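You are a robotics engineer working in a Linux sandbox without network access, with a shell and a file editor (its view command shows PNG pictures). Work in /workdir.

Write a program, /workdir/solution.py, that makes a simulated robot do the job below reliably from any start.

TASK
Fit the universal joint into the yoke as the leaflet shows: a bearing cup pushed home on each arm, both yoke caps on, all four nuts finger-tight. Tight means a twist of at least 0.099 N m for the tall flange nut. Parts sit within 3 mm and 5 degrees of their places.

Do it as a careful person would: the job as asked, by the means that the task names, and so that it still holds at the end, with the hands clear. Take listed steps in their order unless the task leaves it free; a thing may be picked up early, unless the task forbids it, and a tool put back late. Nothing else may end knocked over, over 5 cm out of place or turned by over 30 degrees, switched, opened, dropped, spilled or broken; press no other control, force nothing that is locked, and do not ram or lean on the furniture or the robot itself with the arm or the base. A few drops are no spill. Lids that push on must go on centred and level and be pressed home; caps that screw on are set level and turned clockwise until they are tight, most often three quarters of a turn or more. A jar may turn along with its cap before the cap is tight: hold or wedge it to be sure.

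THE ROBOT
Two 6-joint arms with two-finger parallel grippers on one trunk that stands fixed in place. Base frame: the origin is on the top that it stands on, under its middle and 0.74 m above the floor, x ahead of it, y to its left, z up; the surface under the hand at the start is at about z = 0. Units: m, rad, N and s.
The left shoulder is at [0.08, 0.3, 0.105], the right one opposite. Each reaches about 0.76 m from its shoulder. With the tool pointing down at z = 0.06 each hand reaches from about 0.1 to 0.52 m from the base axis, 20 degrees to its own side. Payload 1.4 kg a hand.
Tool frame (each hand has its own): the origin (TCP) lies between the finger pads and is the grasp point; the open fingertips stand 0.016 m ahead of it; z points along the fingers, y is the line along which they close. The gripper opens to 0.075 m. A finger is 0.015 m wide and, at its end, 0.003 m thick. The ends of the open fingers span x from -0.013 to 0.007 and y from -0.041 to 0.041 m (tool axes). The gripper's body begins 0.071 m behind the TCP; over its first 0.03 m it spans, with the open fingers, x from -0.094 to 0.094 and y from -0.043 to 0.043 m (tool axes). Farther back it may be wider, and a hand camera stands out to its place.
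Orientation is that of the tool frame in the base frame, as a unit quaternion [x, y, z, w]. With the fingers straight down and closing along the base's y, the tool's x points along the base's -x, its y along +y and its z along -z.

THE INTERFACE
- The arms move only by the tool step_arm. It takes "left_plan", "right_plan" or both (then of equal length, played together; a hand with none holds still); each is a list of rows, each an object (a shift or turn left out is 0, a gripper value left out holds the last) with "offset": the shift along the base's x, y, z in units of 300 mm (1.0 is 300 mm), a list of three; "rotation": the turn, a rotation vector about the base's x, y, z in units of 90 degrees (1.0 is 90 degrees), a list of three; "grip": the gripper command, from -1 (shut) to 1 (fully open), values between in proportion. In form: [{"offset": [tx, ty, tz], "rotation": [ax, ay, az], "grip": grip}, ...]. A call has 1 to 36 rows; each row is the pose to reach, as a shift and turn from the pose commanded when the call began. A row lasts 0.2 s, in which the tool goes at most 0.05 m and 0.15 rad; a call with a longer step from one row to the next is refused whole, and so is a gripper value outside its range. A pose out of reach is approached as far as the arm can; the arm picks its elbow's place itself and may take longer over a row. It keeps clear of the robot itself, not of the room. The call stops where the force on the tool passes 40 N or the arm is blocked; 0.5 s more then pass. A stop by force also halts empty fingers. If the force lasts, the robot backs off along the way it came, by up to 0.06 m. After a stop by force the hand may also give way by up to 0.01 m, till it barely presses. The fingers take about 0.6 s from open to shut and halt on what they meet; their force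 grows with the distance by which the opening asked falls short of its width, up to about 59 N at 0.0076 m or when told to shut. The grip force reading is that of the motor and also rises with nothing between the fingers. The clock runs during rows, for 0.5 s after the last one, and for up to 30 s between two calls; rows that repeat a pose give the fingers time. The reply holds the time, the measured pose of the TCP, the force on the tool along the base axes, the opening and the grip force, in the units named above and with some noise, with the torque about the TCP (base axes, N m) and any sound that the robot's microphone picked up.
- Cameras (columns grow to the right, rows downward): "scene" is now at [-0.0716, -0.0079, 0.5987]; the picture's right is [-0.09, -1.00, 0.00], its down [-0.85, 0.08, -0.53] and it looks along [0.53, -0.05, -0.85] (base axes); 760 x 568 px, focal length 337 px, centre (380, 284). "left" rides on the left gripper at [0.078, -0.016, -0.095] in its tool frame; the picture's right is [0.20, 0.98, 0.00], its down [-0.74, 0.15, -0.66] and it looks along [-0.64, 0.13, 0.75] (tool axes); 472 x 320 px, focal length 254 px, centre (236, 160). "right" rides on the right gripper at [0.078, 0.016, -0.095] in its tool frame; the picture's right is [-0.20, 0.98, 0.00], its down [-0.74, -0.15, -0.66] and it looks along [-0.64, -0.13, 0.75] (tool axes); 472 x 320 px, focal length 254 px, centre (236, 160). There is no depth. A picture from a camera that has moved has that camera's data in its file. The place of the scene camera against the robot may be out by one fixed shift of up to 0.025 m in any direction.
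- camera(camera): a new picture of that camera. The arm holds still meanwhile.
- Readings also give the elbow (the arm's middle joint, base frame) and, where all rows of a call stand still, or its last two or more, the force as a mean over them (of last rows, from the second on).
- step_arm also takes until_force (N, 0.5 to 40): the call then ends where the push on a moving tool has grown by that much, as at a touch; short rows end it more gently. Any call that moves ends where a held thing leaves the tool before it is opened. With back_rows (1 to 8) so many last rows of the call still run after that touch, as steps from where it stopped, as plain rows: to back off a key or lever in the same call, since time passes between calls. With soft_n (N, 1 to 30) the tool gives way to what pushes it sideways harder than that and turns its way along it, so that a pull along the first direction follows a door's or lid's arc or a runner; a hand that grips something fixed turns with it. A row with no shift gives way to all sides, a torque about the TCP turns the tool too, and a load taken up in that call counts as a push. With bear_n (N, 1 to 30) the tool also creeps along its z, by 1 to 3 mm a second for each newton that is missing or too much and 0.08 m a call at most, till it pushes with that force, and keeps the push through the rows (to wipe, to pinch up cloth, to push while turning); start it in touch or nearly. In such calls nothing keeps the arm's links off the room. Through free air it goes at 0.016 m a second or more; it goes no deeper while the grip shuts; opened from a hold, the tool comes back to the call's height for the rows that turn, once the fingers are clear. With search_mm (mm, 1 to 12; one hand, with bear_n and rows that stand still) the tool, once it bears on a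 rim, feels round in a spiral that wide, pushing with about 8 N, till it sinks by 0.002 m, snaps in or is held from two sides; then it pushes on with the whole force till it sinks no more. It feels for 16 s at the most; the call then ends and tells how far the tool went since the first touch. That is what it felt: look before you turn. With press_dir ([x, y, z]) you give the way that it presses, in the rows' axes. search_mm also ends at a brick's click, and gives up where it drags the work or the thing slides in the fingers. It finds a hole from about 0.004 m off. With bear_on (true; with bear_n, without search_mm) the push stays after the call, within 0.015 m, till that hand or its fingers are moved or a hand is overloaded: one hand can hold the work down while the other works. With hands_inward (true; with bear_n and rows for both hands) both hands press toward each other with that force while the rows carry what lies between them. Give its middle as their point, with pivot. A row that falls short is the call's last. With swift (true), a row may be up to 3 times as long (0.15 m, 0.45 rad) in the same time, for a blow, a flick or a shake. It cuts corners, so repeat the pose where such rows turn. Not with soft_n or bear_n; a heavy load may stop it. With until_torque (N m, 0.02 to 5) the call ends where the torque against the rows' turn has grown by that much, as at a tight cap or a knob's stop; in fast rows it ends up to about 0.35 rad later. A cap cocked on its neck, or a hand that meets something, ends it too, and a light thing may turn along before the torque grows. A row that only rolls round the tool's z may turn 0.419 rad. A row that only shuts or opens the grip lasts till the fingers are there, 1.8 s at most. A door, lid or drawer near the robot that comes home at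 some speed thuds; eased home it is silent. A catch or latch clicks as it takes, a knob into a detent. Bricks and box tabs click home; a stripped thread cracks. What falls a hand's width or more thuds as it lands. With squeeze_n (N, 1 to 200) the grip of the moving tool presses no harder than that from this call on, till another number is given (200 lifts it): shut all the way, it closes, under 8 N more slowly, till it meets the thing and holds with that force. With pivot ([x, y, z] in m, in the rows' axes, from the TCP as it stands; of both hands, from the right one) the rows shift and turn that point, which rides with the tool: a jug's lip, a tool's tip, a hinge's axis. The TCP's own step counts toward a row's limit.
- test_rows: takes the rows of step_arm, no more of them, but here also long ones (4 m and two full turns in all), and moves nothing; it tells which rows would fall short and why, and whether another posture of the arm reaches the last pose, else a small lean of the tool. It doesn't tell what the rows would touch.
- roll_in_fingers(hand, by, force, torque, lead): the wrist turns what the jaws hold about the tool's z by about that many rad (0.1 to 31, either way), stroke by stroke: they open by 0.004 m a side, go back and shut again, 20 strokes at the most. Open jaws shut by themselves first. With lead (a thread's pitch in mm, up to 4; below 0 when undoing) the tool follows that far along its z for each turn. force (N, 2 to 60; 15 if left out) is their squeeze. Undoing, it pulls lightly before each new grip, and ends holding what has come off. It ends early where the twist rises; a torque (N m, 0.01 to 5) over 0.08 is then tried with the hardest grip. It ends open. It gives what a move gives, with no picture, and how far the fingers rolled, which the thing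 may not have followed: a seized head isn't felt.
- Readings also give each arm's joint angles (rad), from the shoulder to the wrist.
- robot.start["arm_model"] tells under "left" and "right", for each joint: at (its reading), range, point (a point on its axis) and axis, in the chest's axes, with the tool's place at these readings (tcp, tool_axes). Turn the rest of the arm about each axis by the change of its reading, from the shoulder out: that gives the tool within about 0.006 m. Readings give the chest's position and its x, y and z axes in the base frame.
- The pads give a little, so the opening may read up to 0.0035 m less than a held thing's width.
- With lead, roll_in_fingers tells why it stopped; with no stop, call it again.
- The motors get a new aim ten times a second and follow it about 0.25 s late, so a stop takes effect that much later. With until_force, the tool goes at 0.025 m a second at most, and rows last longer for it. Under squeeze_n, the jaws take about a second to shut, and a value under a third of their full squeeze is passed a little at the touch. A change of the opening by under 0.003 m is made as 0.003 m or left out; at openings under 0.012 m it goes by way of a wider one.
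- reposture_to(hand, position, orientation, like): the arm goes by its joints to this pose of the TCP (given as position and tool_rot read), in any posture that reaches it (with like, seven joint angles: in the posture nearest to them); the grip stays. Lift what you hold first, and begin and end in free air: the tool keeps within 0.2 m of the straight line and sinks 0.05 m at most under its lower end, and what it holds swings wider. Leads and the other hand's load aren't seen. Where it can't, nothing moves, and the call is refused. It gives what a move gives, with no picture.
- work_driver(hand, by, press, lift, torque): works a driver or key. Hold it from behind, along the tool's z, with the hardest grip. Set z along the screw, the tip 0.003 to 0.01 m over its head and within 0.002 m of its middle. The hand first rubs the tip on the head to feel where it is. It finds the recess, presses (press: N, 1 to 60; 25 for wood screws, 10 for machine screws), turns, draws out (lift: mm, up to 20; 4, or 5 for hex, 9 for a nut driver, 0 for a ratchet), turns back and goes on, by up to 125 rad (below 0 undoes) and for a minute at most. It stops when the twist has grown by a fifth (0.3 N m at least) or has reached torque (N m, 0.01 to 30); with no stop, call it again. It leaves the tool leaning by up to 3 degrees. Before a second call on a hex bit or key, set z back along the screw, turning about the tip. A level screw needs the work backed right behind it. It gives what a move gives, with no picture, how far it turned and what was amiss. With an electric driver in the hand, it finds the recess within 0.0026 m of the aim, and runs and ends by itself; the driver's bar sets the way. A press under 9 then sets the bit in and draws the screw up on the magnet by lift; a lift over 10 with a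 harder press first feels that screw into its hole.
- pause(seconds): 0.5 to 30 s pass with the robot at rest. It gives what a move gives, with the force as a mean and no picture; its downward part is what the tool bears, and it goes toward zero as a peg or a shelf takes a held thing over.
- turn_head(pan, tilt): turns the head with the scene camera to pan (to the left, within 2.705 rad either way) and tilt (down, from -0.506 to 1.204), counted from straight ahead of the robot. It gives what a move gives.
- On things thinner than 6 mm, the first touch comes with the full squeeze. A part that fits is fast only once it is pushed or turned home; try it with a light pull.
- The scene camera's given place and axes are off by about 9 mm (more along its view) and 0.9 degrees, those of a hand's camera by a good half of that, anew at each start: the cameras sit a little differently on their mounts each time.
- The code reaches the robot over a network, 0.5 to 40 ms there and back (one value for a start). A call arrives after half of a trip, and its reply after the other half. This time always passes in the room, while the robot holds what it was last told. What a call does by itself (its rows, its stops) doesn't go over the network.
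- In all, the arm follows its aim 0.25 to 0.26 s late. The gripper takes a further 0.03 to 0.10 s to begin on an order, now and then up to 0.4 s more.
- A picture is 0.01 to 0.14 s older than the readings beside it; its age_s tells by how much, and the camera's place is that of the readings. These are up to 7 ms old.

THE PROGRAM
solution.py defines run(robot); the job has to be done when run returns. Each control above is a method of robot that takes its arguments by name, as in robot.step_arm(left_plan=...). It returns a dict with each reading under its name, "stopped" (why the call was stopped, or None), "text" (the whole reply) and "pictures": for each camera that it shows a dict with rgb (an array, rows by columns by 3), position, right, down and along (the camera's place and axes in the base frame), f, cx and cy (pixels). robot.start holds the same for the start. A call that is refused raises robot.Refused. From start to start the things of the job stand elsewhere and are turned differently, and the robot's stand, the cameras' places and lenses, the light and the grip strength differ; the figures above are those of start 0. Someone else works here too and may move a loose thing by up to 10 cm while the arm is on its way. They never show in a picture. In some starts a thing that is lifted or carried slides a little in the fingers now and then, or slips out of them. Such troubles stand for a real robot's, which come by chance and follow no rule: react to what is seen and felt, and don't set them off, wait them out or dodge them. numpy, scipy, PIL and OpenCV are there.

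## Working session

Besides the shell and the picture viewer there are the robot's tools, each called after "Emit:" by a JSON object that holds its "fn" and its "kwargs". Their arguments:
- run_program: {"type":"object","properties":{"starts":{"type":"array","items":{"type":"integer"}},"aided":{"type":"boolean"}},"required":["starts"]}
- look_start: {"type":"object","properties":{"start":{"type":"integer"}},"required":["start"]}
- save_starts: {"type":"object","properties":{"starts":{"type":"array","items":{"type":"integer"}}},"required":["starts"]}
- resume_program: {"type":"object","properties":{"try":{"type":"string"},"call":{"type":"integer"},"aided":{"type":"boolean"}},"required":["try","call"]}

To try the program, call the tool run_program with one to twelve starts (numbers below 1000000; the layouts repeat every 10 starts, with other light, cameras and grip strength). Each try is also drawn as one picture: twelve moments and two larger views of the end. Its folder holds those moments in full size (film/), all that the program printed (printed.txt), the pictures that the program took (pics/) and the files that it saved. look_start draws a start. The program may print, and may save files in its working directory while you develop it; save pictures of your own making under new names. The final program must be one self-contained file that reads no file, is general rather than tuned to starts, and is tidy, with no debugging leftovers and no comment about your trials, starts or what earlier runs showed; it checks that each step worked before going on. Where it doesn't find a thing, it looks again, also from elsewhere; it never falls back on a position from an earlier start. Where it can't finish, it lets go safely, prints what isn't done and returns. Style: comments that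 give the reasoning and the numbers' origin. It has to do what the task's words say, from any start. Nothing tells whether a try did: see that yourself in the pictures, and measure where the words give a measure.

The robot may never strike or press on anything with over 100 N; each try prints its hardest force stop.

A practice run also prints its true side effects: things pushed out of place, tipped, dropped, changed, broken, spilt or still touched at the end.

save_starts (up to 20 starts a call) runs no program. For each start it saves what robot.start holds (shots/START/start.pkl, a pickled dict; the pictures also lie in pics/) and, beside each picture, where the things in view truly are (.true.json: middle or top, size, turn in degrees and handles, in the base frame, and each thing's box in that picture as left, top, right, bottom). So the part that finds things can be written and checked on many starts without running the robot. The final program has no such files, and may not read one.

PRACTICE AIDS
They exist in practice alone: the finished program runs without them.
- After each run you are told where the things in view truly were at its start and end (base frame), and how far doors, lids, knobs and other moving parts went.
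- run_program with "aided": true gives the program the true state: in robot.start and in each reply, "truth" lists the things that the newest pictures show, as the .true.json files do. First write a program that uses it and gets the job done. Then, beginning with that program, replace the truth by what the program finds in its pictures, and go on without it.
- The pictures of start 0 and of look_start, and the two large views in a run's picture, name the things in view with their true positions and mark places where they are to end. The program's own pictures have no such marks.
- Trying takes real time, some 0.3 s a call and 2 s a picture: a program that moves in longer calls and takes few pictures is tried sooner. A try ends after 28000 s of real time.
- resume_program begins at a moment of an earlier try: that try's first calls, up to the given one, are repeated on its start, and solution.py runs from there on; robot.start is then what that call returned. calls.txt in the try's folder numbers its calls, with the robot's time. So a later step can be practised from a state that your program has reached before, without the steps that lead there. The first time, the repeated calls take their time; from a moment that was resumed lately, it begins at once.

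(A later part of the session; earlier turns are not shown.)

```bash
cd /workdir && sed -n '420,540p' src/job.py; cat src/scout.py
```

```text
            turned = abs(hand.joints[5] - before)
            self.note_nut(nudged(nut.place, -turned * np.r_[PITCH / (2 * math.pi) * EZ, EZ]))
        hand.open_to(ROUND_NUT)
        hand.run([hand.chain.solve(OVER_NUT @ hand.chain.tool(hand.aimed()))] * 2, pressing=True)
        return turned, "torque" in (ending or "")

    def screw(self):
        """Turn the nut down stroke by stroke. It is tight when it is down and twice refuses the torque."""
        goal, nut = self.goal, self.goal.thing
        self.note_nut(nut.place)
        stroke = min(map(self.stroke, self.hands), key=lambda stroke: stroke.cost + (not stroke.hand.calibrated))
        hand, due, refusals, misses = stroke.hand, nut.place[2, 3], 0, 0
        if not np.isfinite(stroke.cost):
            raise Trouble(f"no hand can turn {goal.name}")
        if not hand.calibrated:
            return self.calibrate(hand)
        self.go(hand, OVER_NUT @ stroke.place, ROUND_NUT)
        stroke = self.poise(hand)
        while refusals < 2:
            if nut.place[2, 3] - due > 3 * MM or misses > 3:
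                raise Trouble(f"{goal.name} does not follow the fingers")
            turned, refused = self.turn_nut(hand, stroke)
            refusals = refusals + 1 if refused and turned < 12 * DEG else int(refused)
            due, misses = due - turned / (2 * math.pi) * PITCH, misses + (turned < 30 * DEG and not refused)
            stroke = self.poise(hand)
        if nut.place[2, 3] > NEARLY_HOME:
            raise Trouble(f"{goal.name} jams before it is down")
        self.settle(lying_at([*goal.seat[:2, 3], NUT_HOME], heading(nut.place[:3, 0])))

    def settle(self, place):
        self.goal.thing.place, self.goal.done = place, True
        self.bench.firm.append(self.goal.thing)

    def finish(self):
        goal, out = self.goal, self.check()
        if goal.kind is NUTS:
            self.screw()
        elif out < 1.5 * MM and goal.kind is CAPS:
            self.settle(goal.seat)
        elif out < 1.5 * MM and (goal.pushes or goal.kind is SPIDERS):
            goal.done = True
        elif goal.pushes < 5:
            self.push(8 + 4 * goal.pushes)
        else:
            raise DeadEnd(f"{goal.name} does not go home")

    # ---- the whole

    def achieve(self, goal):
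        """Each step goes by what is in the hand and in the yoke, so after a trouble the work goes on from there."""
        self.goal, self.planner, self.hint = goal, None, self.bench.yoke[:3, 3]
        self.room.failures, self.room.stoppages, self.visits = [], [], []
        goal.done, troubles = False, 0
        for _ in range(70):
            try:
                if goal.thing:
                    self.finish()
                elif self.spider_is_askew() and not self.held:
                    return self.take_back(self.goals[0])
                else:
                    self.planner = self.planner or Planner(self.room, goal, self.seat)
                    (self.put if self.held else self.pick)()
                if goal.done:
                    return
            except Trouble as trouble:
                print(f"Working on {goal.name}: {trouble}.")
                troubles, self.planner = troubles + 1, None
                if troubles > 15:
                    break
                if self.errand:
                    self.room.failures.append(self.errand)
        raise DeadEnd(f"{goal.name} takes too many steps")

    def take_back(self, goal):
        """Count a fitted part as loose, so that it is taken and set anew."""
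        self.bench.fitted.remove(goal.thing)
        self.bench.enter(goal.thing)
        goal.thing, goal.done = None, False
        self.steps.insert(0, goal)

    def work(self):
        """Work on one cup may shift another, so they are looked at again before the caps hide them, and at the end."""
        if self.bench is None:
            self.survey()
            self.goals = list(plan_of_work(self.bench.yoke))
            self.steps = self.goals[:5] + self.goals[1:4] + self.goals[5:] + self.goals[3:5]
        for _ in range(len(self.steps) + 8):
            if self.steps:
                self.achieve(self.steps[0])
                self.steps = self.steps[self.steps[0].done:]

    def leave(self):
        """Put down what is in the hand, and get the hands clear."""
        for _ in range(6):
            try:
                if not self.held:
                    return self.park()
                self.planner = Planner(self.room, self.goal, self.seat)
                self.put(aside=True)
            except Trouble as trouble:
                print(f"Clearing up: {trouble}.")


def run(robot):
    fitter = Fitter(robot)
    try:
        fitter.work()
    except (Trouble, DeadEnd) as trouble:
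        print(f"Stopped: {trouble}.")
    fitter.leave()
    missing = [goal.name for goal in fitter.goals if not goal.done] if fitter.goals else ["all of it"]
    print("Not done: " + ", ".join(missing) + "." if missing else "The joint is fitted and the nuts are tight.")


# ---------------------------------------------------------------- finding things

SEARCH_RADIUS = 0.55        # round the yoke; what lies farther off belongs to the next work place


class Scout:
    """Finds things: first from the head, then from close by with a hand's camera."""

    def __init__(self, robot):
        self.link = Link(robot)
        self.hands = [Hand(self.link, side) for side in ("right", "left")]
        self.busy = None            # the hand that is not parked
        self.errand = None          # that hand, and the pose it was last sent to
        self.held = None            # the part in it; its place is the part's pose in the tool's frame
        self.visits = []            # (point, camera's place) of the latest close pictures
        self.searched = []          # points that were searched from close by
        self.head_error, self.bench, self.room = np.eye(4), None, None

    # ---- from the head

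    def head_picture(self, pan):
        self.link.do("turn_head", pan=pan, tilt=1.1)
        return Picture(self.link.do("camera", camera="scene")["pictures"]["scene"])

    def survey(self):
        """Find the yoke, take it to stand level on the bench, and map what is round it."""
        start = self.link.now["pictures"]
        pictures = [Picture(start["scene"]), self.head_picture(0.6), self.head_picture(-0.9)]
        for picture in pictures + [Picture(start[hand.side]) for hand in self.hands]:
            seen = find_yoke(picture)
            if seen is not None:
                break
        else:
            raise Trouble("the yoke is nowhere to be seen")
        yoke = lying_at(seen[:3, 3] * [1, 1, 0], heading(seen[:3, 0]))
        if picture in pictures:
            self.head_error = inverse(picture.told) @ yoke @ inverse(seen) @ picture.told
        self.bench = Bench(yoke)
        self.room = Room(self.hands, self.bench)
        pictures = [self.levelled(picture) for picture in pictures]
        self.bench.find_leaflet(pictures, self.room.outline())
        self.bench.find_walls(pictures, self.room.outline())
        for picture in pictures[::-1]:
            self.bench.chart(picture)
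        for hand in self.hands:
            hand.home = self.room.waiting_posture(hand)
            if size(hand.home - hand.motors) > DEG:
                hand.run([hand.home] * 2)

    def levelled(self, picture):
        """A head picture with its camera put where the yoke shows it to be."""
        yoke, picture.camera = self.bench.yoke, picture.told @ self.head_error
        match = picture.fit(single(YOKE), yoke, yoke, belief([8, 8, 3], [0.2, 0.2, 1]), self.bench.assembly()[1:],
                            reaches=(8, 6, 4, 3, 2, 2))
        if match.share > 0.45:
            picture.camera = yoke @ inverse(match.place) @ picture.camera
        return picture

    def rescan(self, point):
        self.bench.chart(self.levelled(self.head_picture(float(np.clip(heading(point + 0.2 * EX), -1.2, 1.2)))))

    # ---- getting about

    def load(self):
        return self.held and (self.held.kind.shape, self.held.place)

    def carried(self, picture):
        return [(self.held.kind.shape, picture.tool @ self.held.place)] if self.held else []

    def park(self):
        if self.busy:
            self.room.travel(self.busy, self.busy.from_motors(self.busy.home), OPENING)
        self.busy = None

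    def go(self, hand, tool, width=None):
        if hand is not self.busy:
            self.park()
        self.busy, self.errand, hand.play = hand, (hand, tool), np.zeros(6)
        joints = hand.chain.solve(tool)
        if hand.margin(joints) < 0:
            raise Trouble("the place is out of reach")
        self.room.travel(hand, joints, width, self.load())

    def views(self, hand, point, *distances, without=None):
        """Poses to look at a point from, their costs, and where the camera is in each."""
        tools, costs = self.room.views(hand, point, *distances)
        eyes = (tools @ hand.mount)[:, :3, 3]
        for shape, place in self.bench.assembly(without) + self.bench.leaflet:
            costs += 3 * shape.hides(carry(inverse(place), point), carry(inverse(place), eyes), 0.002)
        way = np.abs(hand.chain.solve(tools) - hand.joints) @ [0.2, 0.1, 0.1, 0.1, 0.1, 0.15]
        return tools, costs + way + 0.5 * (hand is not self.busy) + 0.7 * (not hand.calibrated), eyes

    def calibrate(self, hand):
        """Sight the yoke from postures as unlike as may be, and fit the arm's errors to that."""
        yoke, tried, sightings, pictures = self.bench.yoke, [], [], []
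        other = self.hands[hand is self.hands[0]]
        while len(sightings) < 6 and len(tried) < 12:
            tools, costs, _ = self.views(hand, carry(yoke, 0.04 * EZ), (0.22, 0.26, 0.3))
            if not len(tools):
                break
            joints = hand.chain.solve(tools)
            if tried:
                apart = np.linalg.norm((joints[:, None] - tried) * [2, 1, 1, 1, 1, 0.3], axis=-1)
                costs = 0.4 * costs - apart.min(1)
            tried.append(joints[costs.argmin()])
            self.go(hand, tools[costs.argmin()], OPENING)
            picture = hand.look(mend_mount=len(tried) < 4)
            match = self.bench.sight(picture, yoke, rough=len(sightings) < 3)
            if match.share > 0.5:
                sightings.append((picture.motors, inverse(picture.camera) @ match.place))
                picture.camera = yoke @ inverse(sightings[-1][1])
                pictures.append(picture)
                misses = hand.calibrate(yoke, sightings, other if other.calibrated else None)
        if len(sightings) < 3 or np.median(misses) > 2 * MM:
            raise Trouble(f"the {hand.side} hand gets no clear sight of the yoke")
        hand.calibrated = True
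        if not other.calibrated:
            other.chain.base = other.told_base + hand.chain.base - hand.told_base
        for picture in pictures:
            self.bench.chart(picture)

    def look(self, hand):
        """A hand's picture, tied to the yoke where enough of that shows from close by. Wrong fits stay under 0.6."""
        picture, yoke = hand.look(), self.bench.yoke
        picture.tied = False
        if size(picture.camera[:3, 3] - yoke[:3, 3]) < 0.33:
            expected = picture.tool @ inverse(hand.chain.tool(hand.joints - hand.play)) @ yoke      # by the motors alone
            match = self.bench.sight(picture, expected, self.carried(picture))
            picture.tied = match.share > 0.62 and match.count > 40
            if picture.tied:
                hand.correct(picture, yoke, match.place)
        return picture

    def visit(self, point, without=None, across=None):
        """A close picture of a point from a side that is new, and across a direction; None if no hand gets there."""
        options = []
        for hand in self.hands:
            tools, costs, eyes = self.views(hand, point, without=without)
            for before, eye in self.visits:
                costs += 2 * (size(before - point) < 0.04) * np.exp(-((eyes - eye) ** 2).sum(1) / 0.1 ** 2)
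            if across is not None:
                costs += 3 * (unit(eyes - point) @ across) ** 2
            options += [Choice(cost, hand, place=tool) for cost, tool in zip(costs, tools)]
        best = cheapest(options)
        if best.hand and not best.hand.calibrated:
            self.calibrate(best.hand)
            return self.visit(point, without, across)
        self.visits.append((point, (best.place @ best.hand.mount)[:3, 3] if best.hand else point))
        if best.hand is None:
            return None
        self.go(best.hand, best.place, OPENING)
        return self.look(best.hand)

    # ---- searching

    def doubt(self, points):
        """What speaks against looking at each point: its distance from the yoke, and earlier looks."""
        away = np.linalg.norm(points[..., :2] - self.bench.yoke[:2, 3], axis=-1)
        before = sum(np.exp(-((points - point)[..., :2] ** 2).sum(-1) / 0.03 ** 2) for point in self.searched)
        return np.where(away < SEARCH_RADIUS, 1.5 * away + before, np.inf)

    def find(self, kind, hint):
        """A loose part of this kind. The likeliest blobs come first, then a look from the head, then what was hidden."""
        bench = self.bench
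        for attempt in range(40):
            known = [thing for thing in bench.loose if thing.kind is kind]
            if known:
                return min(known, key=lambda thing: size(thing.place[:3, 3] - hint))
            if attempt % 4 == 2:
                self.rescan(hint)
            if attempt == 20:
                self.forget(bench.yoke[:3, 3], SEARCH_RADIUS)
            glimpses = [(misfit + self.doubt(point), point) for point, misfit in bench.glimpses(kind)]
            cost, point = min(glimpses, key=lambda entry: entry[0], default=(np.inf, None))
            if cost > 1.9 + 0.1 * attempt:
                hidden = bench.hiding_places()
                for a, b, radius in self.room.frame(self.hands[0]):
                    hidden = hidden[segment_distance(hidden, a, b) > radius]
                if not len(hidden):
                    continue
                point = hidden[np.argmin(self.doubt(hidden) + 3 * np.linalg.norm(hidden - hint, axis=1))]
            self.inspect(point, kind, 1 - 0.005 * attempt)
        raise DeadEnd(f"no {kind.name} is to be found")

    def inspect(self, point, kind, least=1.0):
        """Chart a close picture and name the blob that is nearest to the point, if its merit is so high.

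        A nut has few edges and gets little merit. It is sought last, when any small blob of metal is likely to be one.
        """
        self.searched.append(point)
        try:
            picture = self.visit(point)
        except Trouble as trouble:
            return print(f"Looking for a {kind.name}: {trouble}.")
        if picture is None:
            return
        self.bench.chart(picture)
        blobs = [blob for blob in self.bench.blobs() if size((blob[0] - point)[:2]) < 0.04]
        middle, labels = min(blobs, key=lambda blob: size(blob[0] - point), default=(point, STAIN))
        thing = self.bench.identify(picture, middle, least - 0.2 * (kind is NUTS and np.any(labels != STAIN)))
        if thing:
            self.bench.enter(thing)

    def forget(self, point, radius):
        self.searched = [other for other in self.searched if size((other - point)[:2]) > radius]
        self.bench.forget(point, radius)
```

```bash
cd /workdir && cat src/bench.py; cat src/kinds.py
```

```text
# ---------------------------------------------------------------- the bench

CELL = 0.004
MAP_CORNER, MAP_CELLS = np.array([-0.5, -1.0]), (350, 500)      # all that the arms can reach
UNSEEN, GREEN, WOOD, PLATE, DARK, LIGHT, STAIN = range(7)       # the last three: a blob, of metal or not
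AXIS = pose(AXIS_HEIGHT * MM * EZ)


def opened(mask, pixels):
    """The mask without what is narrower than so many pixels."""
    return cv2.morphologyEx(mask.astype(np.uint8), cv2.MORPH_OPEN, np.ones((pixels, pixels), np.uint8)) > 0


def grown(mask, pixels):
    return cv2.dilate(mask.astype(np.uint8), np.ones((2 * pixels + 1,) * 2, np.uint8)) > 0


def distance_from(mask):
    """Each cell's distance from the marked ones, below 0 among them."""
    outside, inside = (cv2.distanceTransform(m.astype(np.uint8), cv2.DIST_L2, 5) for m in (~mask, mask))
    return np.clip(outside - inside, -500, 500) * CELL


def nearest_value(values, known):
    """For each cell, the value of the nearest known one."""
    return values[tuple(ndimage.distance_transform_edt(~known, return_distances=False, return_indices=True))]


def column_distance(beside, above):
    return np.hypot(np.maximum(beside, 0), np.maximum(above, 0)) + np.minimum(np.maximum(beside, above), 0)


def settled(place, before):
    """A part that has slid and turned on the bench to about this place has kept its height and its tilt."""
    step = gap(before, place)
    return nudged(before, step * [1, 1, 0, 0, 0, 1])


class Thing:
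    def __init__(self, kind, place):
        self.kind, self.place = kind, place


class Bench:
    """What stands and lies round the robot, as the pictures have shown it.

    All places count from the yoke as the scene camera first showed it; each hand is tied to that.
    """

    def __init__(self, yoke):
        self.yoke, self.leaflet = yoke, []
        self.fitted, self.loose = [], []        # things in the yoke, and those that were seen from close by
        self.firm = []                          # fitted things that have no play left: they are marks, like the yoke
        self.cells = np.dstack([*(np.indices(MAP_CELLS) * CELL + MAP_CORNER[:, None, None]),
                                np.full(MAP_CELLS, BOARD_TOP * MM)])
        self.labels = np.full(MAP_CELLS, UNSEEN, np.uint8)
        self.top, self.walls = np.ones(MAP_CELLS, bool), np.zeros(MAP_CELLS, bool)
        self.layers = []

    def index(self, points):
        return tuple(np.clip(((points[..., :2] - MAP_CORNER) / CELL + 0.5).astype(int), 0, np.array(MAP_CELLS) - 1).T)

    def near(self, point, radius):
        return np.linalg.norm(self.cells[..., :2] - point[:2], axis=-1) < radius

    def assembly(self, without=None):
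        return [(YOKE, self.yoke)] + [(thing.kind.shape, thing.place) for thing in self.fitted if thing is not without]

    def sample(self, picture, image):
        """An image's value at each cell; 0 where the cell is out of view or seen too flatly."""
        offsets = self.cells - picture.camera[:3, 3]
        values = cv2.remap(image.astype(np.uint8), picture.project(self.cells).astype(np.float32), None, cv2.INTER_NEAREST)
        return values * (np.linalg.norm(offsets, axis=-1) < -2.6 * offsets[..., 2]) * (offsets @ picture.camera[:3, 2] > 0.02)

    # ---- tall things

    def gather(self, pictures, test, hidden, robot):
        """For each cell: 1 where a test of its pixel holds, -1 where it does not, 0 where no picture shows it."""
        found = np.zeros(MAP_CELLS, np.uint8)
        for picture in pictures:
            values = self.sample(picture, (1 + test(picture)) * ~picture.cover(hidden, 0.012, robot))
            found = np.where(found > 0, found, values)
        return np.array([0, -1, 1], np.float32)[found]

    def find_leaflet(self, pictures, robot):
        """Its foot is a straight edge, 420 mm long, that faces the yoke and has bench past both ends."""
        bare = self.gather(pictures, lambda picture: picture.map("ground") > -0.2, self.assembly(), robot)
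        around, best = self.cells[..., :2] - self.yoke[:2, 3], 0.5
        away, window = np.linalg.norm(around, axis=-1), np.dstack(np.indices((131, 131)) - 65) * CELL / MM
        for yaw in np.arange(-180, 0, 2) * DEG:
            u, v = np.moveaxis(window @ turn(yaw * EZ)[:2, :2], 2, 0)
            zones = [(abs(u) < 205) & (abs(v - 14) < 12), (abs(u) < 205) & (abs(v + 14) < 12),
                     (abs(abs(u) - 228) < 14) & (abs(v - 10) < 8)]
            kernel = sum(share * zone / zone.sum() for share, zone in zip((-0.4, 0.3, 0.3), zones))
            scores = cv2.filter2D(bare, -1, kernel) * (away < 0.42) * (around @ turn(yaw * EZ)[:2, 1] > 0.7 * away)
            if scores.max() > best:
                best, foot = scores.max(), self.cells[np.unravel_index(scores.argmax(), MAP_CELLS)] * [1, 1, 0]
                self.leaflet = [(LEAFLET, lying_at(foot, yaw) @ pose(-LEAFLET.corners[:, 1].min() * EY))]

    def find_walls(self, pictures, robot):
        """Whatever else is wide and pale is taken to be tall. The floor is browner than the walls."""
        def is_pale(picture):
            tint = cv2.blur(picture.tint, (7, 7))
            return (np.abs(tint[..., 0] - 0.08) < 0.115) & (tint[..., 1] < -0.12) & (picture.light > 0.45)

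        green = opened(self.gather(pictures, lambda picture: picture.like("green") > 0.5, self.leaflet, robot) > 0, 8)
        outline = cv2.convexHull(cv2.findNonZero(green.astype(np.uint8)))
        self.top = cv2.fillConvexPoly(np.zeros(MAP_CELLS, np.uint8), outline, 1) > 0
        pale = self.gather(pictures, is_pale, self.assembly() + self.leaflet, robot)
        beyond = nearest_value(pale, (pale != 0) & ~grown(self.top, 5)) > 0
        self.walls = opened(np.where(self.top, pale > 0, beyond), 16)
        self.refresh()

    # ---- low things

    def chart(self, picture):
        """Enter what a picture shows: bare bench, and blobs small enough to be a part."""
        grounds = np.array([picture.like("green", 1.3), picture.like("wood"), picture.like("blue")])
        labels = (GREEN + grounds.argmax(0)).astype(np.uint8)
        # Bright metal mirrors the colour it lies on, but it stands out from the light around it.
        pixels_a_mm = picture.f * MM / picture.camera[2, 3]
        usual = cv2.medianBlur(np.clip(picture.light * 80, 0, 255).astype(np.uint8), 2 * int(20 * pixels_a_mm) + 1) / 80
        odd = (grounds.max(0) < 0.3) | (picture.light < 0.3) | (np.abs(picture.light - usual) > 0.3 * usual + 0.05)
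        stroke = max(2, int(2.5 * pixels_a_mm))
        odd = ~opened(~opened(odd, 2), stroke)
        upper = Shape()
        upper.pieces = YOKE.pieces[1:]      # a part may lie on the plate
        hidden = picture.cover([(upper, self.yoke)] + self.assembly()[1:], 0.002) | picture.cover(self.leaflet, 0.006)
        known = picture.cover([(thing.kind.shape, thing.place) for thing in self.loose], 0.006)
        cut = picture.cover(picture.fingers(), 0.002)
        cut[:2], cut[-2:], cut[:, :2], cut[:, -2:] = True, True, True, True
        count, blobs, boxes, middles = cv2.connectedComponentsWithStats(
            opened(odd & ~hidden & ~known & ~cut, stroke + 1).astype(np.uint8))
        depths = carry(inverse(picture.camera), picture.on_level(middles, 0.008))[:, 2]
        unsure = boxes[:, 2:4].max(1) * depths / picture.f > 0.11      # the spider is the widest part, 77 mm
        unsure[blobs[grown(cut, 2)]], unsure[0] = True, False
        # From close by even a nut shows some 20 square mm of plain grey; from afar its colour runs with the bench's.
        grey = np.bincount(blobs.ravel(), (picture.like("grey") > 0.5).ravel()) * (depths / picture.f) ** 2
        metal = (grey > 10 * MM * MM) | (depths > 0.35)
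        labels[blobs > 0] = np.where(metal[blobs], np.where(picture.light < 0.75, DARK, LIGHT), STAIN)[blobs > 0]
        labels[hidden | known | cut | grown(unsure[blobs], stroke)] = UNSEEN
        seen = self.sample(picture, labels)
        self.labels = np.where(seen > 0, seen, self.labels)
        self.refresh()

    def clear_round(self, thing):
        """From now on the thing's own shape stands for it, and for its blob."""
        close = self.near(thing.place[:3, 3], thing.kind.shape.reach + 0.03)
        close[close] = thing.kind.shape.distance(carry(inverse(thing.place), self.cells[close])) < 0.02
        self.labels[close] = nearest_value(self.labels, np.isin(self.labels, (GREEN, WOOD, PLATE)))[close]
        self.refresh()

    def enter(self, thing):
        self.loose = [other for other in self.loose if size((other.place - thing.place)[:3, 3]) > 0.012] + [thing]
        self.clear_round(thing)

    def forget(self, point, radius):
        """What lies there is no longer known; the board is taken to be where it was."""
        self.labels[self.near(point, radius) & (self.labels != WOOD)] = UNSEEN
        dropped = [thing for thing in self.loose if size((thing.place[:3, 3] - point)[:2]) < radius + thing.kind.shape.reach]
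        for thing in dropped:
            self.labels[self.near(thing.place[:3, 3], thing.kind.shape.reach)] = UNSEEN
            self.loose.remove(thing)
        self.refresh()

    def hiding_places(self):
        """Points of the bench that no picture has shown, and that nothing is known to stand on."""
        points = self.cells[::4, ::4][(opened(self.labels == UNSEEN, 4) & self.top & ~self.walls)[::4, ::4]]
        for shape, place in self.assembly() + self.leaflet:
            points = points[shape.distance(carry(inverse(place), points + 0.004 * EZ)) > 0.006]
        return points

    def refresh(self):
        """Distances from the walls, from the board, and from where a part does or may lie (27 mm at most)."""
        low = opened(self.labels == UNSEEN, 3) | (self.labels >= DARK)
        self.layers = [(distance_from(self.walls) - 0.015, 9.0), (distance_from(low), 0.027),
                       (distance_from(opened(self.labels == WOOD, 4)), BOARD_TOP * MM)]

    def footing(self, picture, shape, place):
        """A part's pose moved along the line of sight to the height of what shows round its foot."""
        ray, lowest = (place - picture.camera)[:3, 3], carry(place, shape.corners)[:, 2].min()
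        moved = {top: pose(ray * (top * MM - lowest) / ray[2]) @ place for top in (0, BOARD_TOP, PLATE_TOP)}
        if (np.abs((inverse(self.yoke) @ moved[PLATE_TOP])[:2, 3]) < YOKE.pieces[0][0].max(0)[:2] + MM).all():
            return moved[PLATE_TOP]
        ring = circle([*moved[BOARD_TOP][:2, 3], BOARD_TOP * MM], EZ, shape.reach + MM, 48)
        x, y = picture.project(ring[picture.visible(ring, self.assembly() + [(shape, moved[BOARD_TOP])])]).astype(int).T
        return moved[BOARD_TOP if picture.like("wood")[y, x].sum() > picture.like("green")[y, x].sum() else 0]

    def blobs(self):
        """Each blob's middle, and the labels of its cells."""
        count, blobs = cv2.connectedComponents(grown((self.labels >= DARK) & self.top, 1).astype(np.uint8))
        for k in range(1, count):
            cells = (blobs == k) & (self.labels >= DARK)
            if cells.sum() >= 4:
                yield self.cells[cells].mean(0), self.labels[cells]

    def glimpses(self, kind):
        """Each blob's middle, and how unlike that kind of part it is in size and shade."""
        for middle, labels in self.blobs():
            light = np.mean(labels == LIGHT)
            shade = light if kind is CAPS else max(0.0, 1 - 4 * light)
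            if (labels == STAIN).all():
                shade = 0.3 if kind is CUPS else 1.6        # a cup may mirror the board all over
            yield middle, abs(math.log(len(labels) * CELL ** 2 / kind.area)) + 1.5 * shade

    def locate(self, picture, kind, place, radius, tilts=(), spread=20, tries=1):
        """The merit and the match of a loose part that shows within so many metres of a pose.

        Along the line of sight it may be off by the spread (mm). With a merit above 1 the part is there.
        A large part counts for more, as its edges are less likely to fit by chance.
        """
        pieces, others, ray = single(kind.shape), self.assembly(), (place - picture.camera)[:3, 3]
        turns = [angle * DEG * EZ for angle in (-4, 0, 4)] + list(tilts)
        places = [nudged(place, np.r_[unit(ray) * depth * MM, vector]) for depth in (-4, 0, 4) for vector in turns]
        firmness, results = belief([spread, spread, 2.5], [10, 10, 5] if len(tilts) else [0.7, 0.7, 5]), [(0.0, None)]
        for _, start in picture.search(pieces, places, 2 + int(radius * picture.f / size(ray)), others, alone=True)[:tries]:
            match = picture.fit(pieces, start, pose(place[:3, 3], start[:3, :3]), firmness, others)
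            score = picture.slide(picture.template(pieces, match.place, others, alone=True), 0)[0]
            if match.count > 30:
                results.append((match.share + score + 0.11 * math.log(kind.area / NUTS.area), match))
        return max(results, key=lambda result: result[0])

    def identify(self, picture, point, least=1.0):
        """The part that a close picture shows at about this point, or None. It may lean on something."""
        pixel, guesses = picture.project(point), []
        radius = int(0.022 * picture.f / size(point - picture.camera[:3, 3]))
        for kind in (kind for kind in KINDS if sum(thing.kind is kind for thing in self.fitted) < kind.count):
            found = []
            for rest, period in kind.looks:
                foot = picture.on_level(pixel, rest[2, 3] + 0.004) - rest[2, 3] * EZ     # between bench and board
                places = [lying_at(foot, yaw) @ rest for yaw in np.arange(0, period, 10 * DEG)]
                found += picture.search(single(kind.shape), places, radius, self.assembly(), alone=True)[:2]
            for _, start in sorted(found, key=lambda entry: -entry[0])[:4]:
                start = self.footing(picture, kind.shape, start)
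                merit, match = self.locate(picture, kind, start, 0.003)
                if match and YOKE.distance(carry(inverse(self.yoke), match.place[None, :3, 3]))[0] > 3 * MM:    # no bolt head
                    # A part that is half hidden, or a lying nut, is a few lines that many things have.
                    merit -= 0.5 * np.mean(~picture.visible(carry(start, kind.shape.corners), self.assembly()))
                    merit -= 0.1 * (kind is NUTS and abs(start[2, 2]) < 0.5)
                    guesses.append((merit, kind, settled(match.place, start)))
        merit, kind, place = max(guesses, key=lambda guess: guess[0], default=(0, None, None))
        if 0.6 < merit < 1.25:
            tilts = np.vstack([circle((0, 0, 0), EZ, angle * DEG, 8) for angle in (20, 40)])
            leaning, match = self.locate(picture, kind, place, 0.006, tilts)
            if leaning > max(merit, 1) + 0.2:
                merit, place = leaning, self.footing(picture, kind.shape, match.place)
        return Thing(kind, place) if merit > least else None

    def sight(self, picture, expected, carried=(), rough=False):
        """The yoke as a hand's picture shows it. The hand is off by a few mm; if rough, by up to 6 degrees and 20 mm."""
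        pieces = single(YOKE) + [(thing.kind.shape, inverse(self.yoke) @ thing.place) for thing in self.firm]
        others = [(thing.kind.shape, thing.place) for thing in self.fitted if thing not in self.firm] + list(carried)
        depths, angles, pixels, firmness, reaches = (((-20, -10, 0, 10, 20), (-6, 0, 6), 70, belief(20, 4), (10, 8, 6, 4, 3, 2, 2))
                                                     if rough else ((-4, 0, 4), (0,), 16, belief(3, 0.5), (3, 3, 2, 2)))
        places = [pose(picture.camera[:3, 2] * depth * MM) @ expected @ spin(angle * DEG * EZ) for depth in depths for angle in angles]
        starts = [start for _, start in picture.search(pieces, places, pixels, others, level=False)[:3 if rough else 2]]
        return max((picture.fit(pieces, start, expected, firmness, others, reaches) for start in starts or [expected]),
                   key=lambda match: match.share)

    # ---- room

    def distance(self, points, without=None):
        """How far each point is from the bench and from all on it. What is known less well counts as nearer."""
        room, cells = points[:, 2].copy(), self.index(points)
        for beside, top in self.layers:
            room = np.minimum(room, column_distance(beside[cells], points[:, 2] - top))
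        solids = [(*solid, 0.0) for solid in self.assembly(without)] + [(*solid, 0.008) for solid in self.leaflet]
        for thing in self.loose:
            if thing is not without:
                solids.append((thing.kind.shape, thing.place, 0.002))
            if thing.kind is CUPS and thing.place[2, 3] > 0.019:
                solids.append((CRADLE, lying_at(thing.place[:3, 3], heading(thing.place[:3, 0])), 0.0))
        for shape, place, doubt in solids:
            near = np.flatnonzero(np.linalg.norm(points - place[:3, 3], axis=1) - shape.reach - doubt < np.minimum(room, 0.09))
            room[near] = np.minimum(room[near], shape.distance(carry(inverse(place), points[near])) - doubt)
        return room


def find_yoke(picture):
    """The best match of the yoke round any yellow blob (its rest for the spider), or None."""
    _, _, boxes, middles = cv2.connectedComponentsWithStats((picture.like("yellow", 1.3) > 0.4).astype(np.uint8))
    found = []
    for middle in middles[1:][boxes[1:, 4] > 30]:
        point = picture.on_level(middle, (AXIS_HEIGHT - 12) * MM) * [1, 1, 0]
        if size(point) < 0.6:
            found += picture.search(single(YOKE), [lying_at(point, yaw * DEG) for yaw in range(-180, 0, 6)], 8)[:1]
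    score, start = max(found, key=lambda entry: entry[0], default=(0, None))
    if score < 0.12:
        return None
    return picture.fit(single(YOKE), start, start, belief([20, 20, 15], [0.5, 0.5, 10]), reaches=(4, 3, 3, 2, 2)).place


# ---------------------------------------------------------------- how the parts lie and are held

SIGHT = np.array([-0.6, 0, 0.8])        # from a hand's camera to its fingertips, in the tool's axes


def hanging(yaw, pitch=0.0):
    """Axes of a tool that points down, its camera looking toward yaw; pitch leans the fingers that way."""
    return turn(yaw * EZ) @ turn(-pitch * EY) @ np.diag([-1.0, 1, -1])


def finger_points(width):
    one = FINGER_SKIN + width / 2 * EY
    return np.vstack([one, one * [1, -1, 1]])


class Grasps:
    """Poses of the tool in a part's frame, the part's width between the pads, and what speaks against each."""

    def __init__(self, entries):
        self.poses, self.widths, self.costs = (np.array(column, float) for column in zip(*entries))

    def tilted(self, angle):
        """The same with the part turned about the line between the pads."""
        return Grasps(zip([spin(angle * T[:3, 1]) @ T for T in self.poses], self.widths, self.costs))


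def pinches(yaw, contacts, pitches=range(0, 360, 10), spots=((0, 12), (3.5, 12.6), (-3.5, 12.6))):
    """Tool poses that put a spot of the pads, 3 to 4 mm inside their edge, on a point of the part."""
    return [pose(np.array(contact) * MM - axes @ (x, 0, z) * MM, axes) for contact in contacts for x, z in spots
            for axes in (hanging(yaw * DEG, pitch * DEG) for pitch in pitches)]


def cup_grasps():
    """The pads touch a cup along a line, which has to be long enough even where the hand is a millimetre off.

    A cup that the camera sees end on shows poorly how it sits in the fingers.
    """
    line = np.outer(np.linspace(1 - CUP_HALF, CUP_HALF - CUP_SEAL, 65), EX) * MM       # a point each 0.2 mm
    for T in pinches(0, [(x, 0, 0) for x in (-6.3, -4.5, -2, 3)]):
        x, _, z = carry(inverse(T), line).T / MM
        covered = 0.2 * np.sum((np.abs(x) < 6) & (z < 14.8))
        if covered > 3.9:
            end_on = abs(T[0, :3] @ SIGHT) > math.cos(22 * DEG)
            yield T, 2 * CUP_RADIUS * MM, 6 / covered - 0.4 + 0.8 * end_on


def cap_grasps():
    """Across the bridge or a leg; or end to end, which leaves the fingers only 4 mm a side to spare.

    A cap that the camera sees end on, or that is held far from its middle, shows poorly how it sits.
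    """
    for x, z, cost in ((0, 6.3, 0.0), (19, 3, 0.15), (-19, 3, 0.15)):
        for T in pinches(0, [(x, 0, z)]):
            yield T, 16 * MM, cost + 1.2 * (T[0, :3] @ SIGHT) ** 8
    for T in pinches(90, [(0, 0, 0)]):
        yield T, 66 * MM, 0.8


def nut_grasps():
    """By two flats, or less well by two corners; 1.5 mm above the middle the tips stay off the flange."""
    for yaw, width, cost in ((0, 13, 0.0), (90, 15, 1.0)):
        for T in pinches(yaw, [(0, 0, 1.5)]):
            yield T, width * MM, cost + 0.3 * (1 + T[2, 2])


def spider_grasps():
    """Only a leaning pad's corner gets down to the hub between two arms. Held by an arm, it may droop."""
    for T in pinches(0, [(30, 0, 0)], spots=[(0, 11)]):
        yield T, 16 * MM, 2.0
    for pitch in (35, 40, 45):
        for T in pinches(45, [(-0.7, -0.7, 3)], [pitch], [(7, 15.8)]):
            yield T, 34 * MM, abs(pitch - 40) / 20


def pushes():
    """Poses of the shut fingers with their tips, and nothing else, against the plane x = 0 from behind."""
    skin = finger_points(0)
    for lean, azimuth, twist in grid((0, 20, 40, 55, 65, 80), range(0, 360, 30), range(0, 360, 30)) * DEG:
        axes = turn(azimuth * EX) @ hanging(0, math.pi / 2 - lean) @ turn(twist * EZ)
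        points = skin @ axes.T
        foremost = points[:, 0] > points[:, 0].max() - 0.5 * MM
        if skin[foremost, 2].min() > 15 * MM:
            yield pose(-points[foremost].mean(0), axes)


def shoves():
    """Poses of the shut fingers with their tips over the origin and their lowest point on the plane z = 0."""
    for yaw, pitch, lean in grid(range(0, 360, 15), range(-40, 61, 10), range(-45, 46, 15)) * DEG:
        tool = pose(axes=hanging(yaw, pitch) @ turn(lean * EX)) @ pose(-FINGER_SKIN[0] * EZ)
        yield pose(-carry(tool, finger_points(0))[:, 2].min() * EZ) @ tool


class Kind:
    """A kind of part. Each rest is (turn vector in degrees, height in mm, degrees of yaw after which it repeats).

    Put down leaning by one of the tilts, half of what would topple it, it still falls on the face meant.
    In the last rest it may be found turned about its own z by one of the rolls.
    """

    def __init__(self, name, count, shape, area, weight, symmetries, rests, tilts, grasps, rolls=()):
        self.name, self.count, self.shape = name, count, shape
        self.weight = weight            # N, from its volume in steel
        self.area = area * MM * MM      # what it covers of the bench
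        self.tilts = [0.0] + [sign * tilt * DEG for tilt in tilts for sign in (1, -1)]
        self.symmetries, self.grasps = np.array(symmetries), Grasps(grasps)
        self.rests = [(pose(height * MM * EZ, turn(np.array(vector) * DEG)), period * DEG) for vector, height, period in rests]
        self.looks = self.rests + [(self.rests[-1][0] @ spin(roll * DEG * EZ), self.rests[-1][1]) for roll in rolls]

    def at_rest(self, place):
        """The rest on the bare bench that is nearest to a pose."""
        options = [(rest, place @ symmetry) for rest, _ in self.rests for symmetry in self.symmetries]
        rest, place = max(options, key=lambda option: option[0][2, :3] @ option[1][2, :3])
        return lying_at(place[:3, 3] * [1, 1, 0], turn_vector(place[:3, :3] @ rest[:3, :3].T)[2]) @ rest


def turns_about(axis, count):
    return [spin(2 * math.pi * k / count * axis) for k in range(count)]


SPIDERS = Kind("spider", 1, SPIDER, 2800, 2.8, [a @ b for a in turns_about(EZ, 4) for b in turns_about(EX, 2)],
               [((0, 0, 0), 12, 90)], [], spider_grasps())
CUPS = Kind("cup", 4, CUP, 700, 0.5, turns_about(EX, 24),
            [((0, 0, 0), CUP_RADIUS, 360), ((0, -90, 0), CUP_HALF, 15), ((0, 90, 0), CUP_HALF, 15)], [17], cup_grasps())
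CAPS = Kind("cap", 2, CAP, 1700, 1.0, turns_about(EZ, 2),
            [((0, 0, 0), CAP_HEIGHT / 2, 180), ((180, 0, 0), CAP_HEIGHT / 2, 180), ((90, 0, 0), 8, 360)], [20], cap_grasps())
NUTS = Kind("nut", 4, NUT, 280, 0.1, turns_about(EZ, 6),
            [((0, 0, 0), NUT_HEIGHT / 2, 60), ((180, 0, 0), NUT_HEIGHT / 2, 60), ((93, 0, 0), 7.3, 360)], [15, 28],
            nut_grasps(), rolls=[-20, 20])
KINDS, PUSHES, SHOVES = (SPIDERS, CAPS, CUPS, NUTS), np.array(list(pushes())), np.array(list(shoves()))
```

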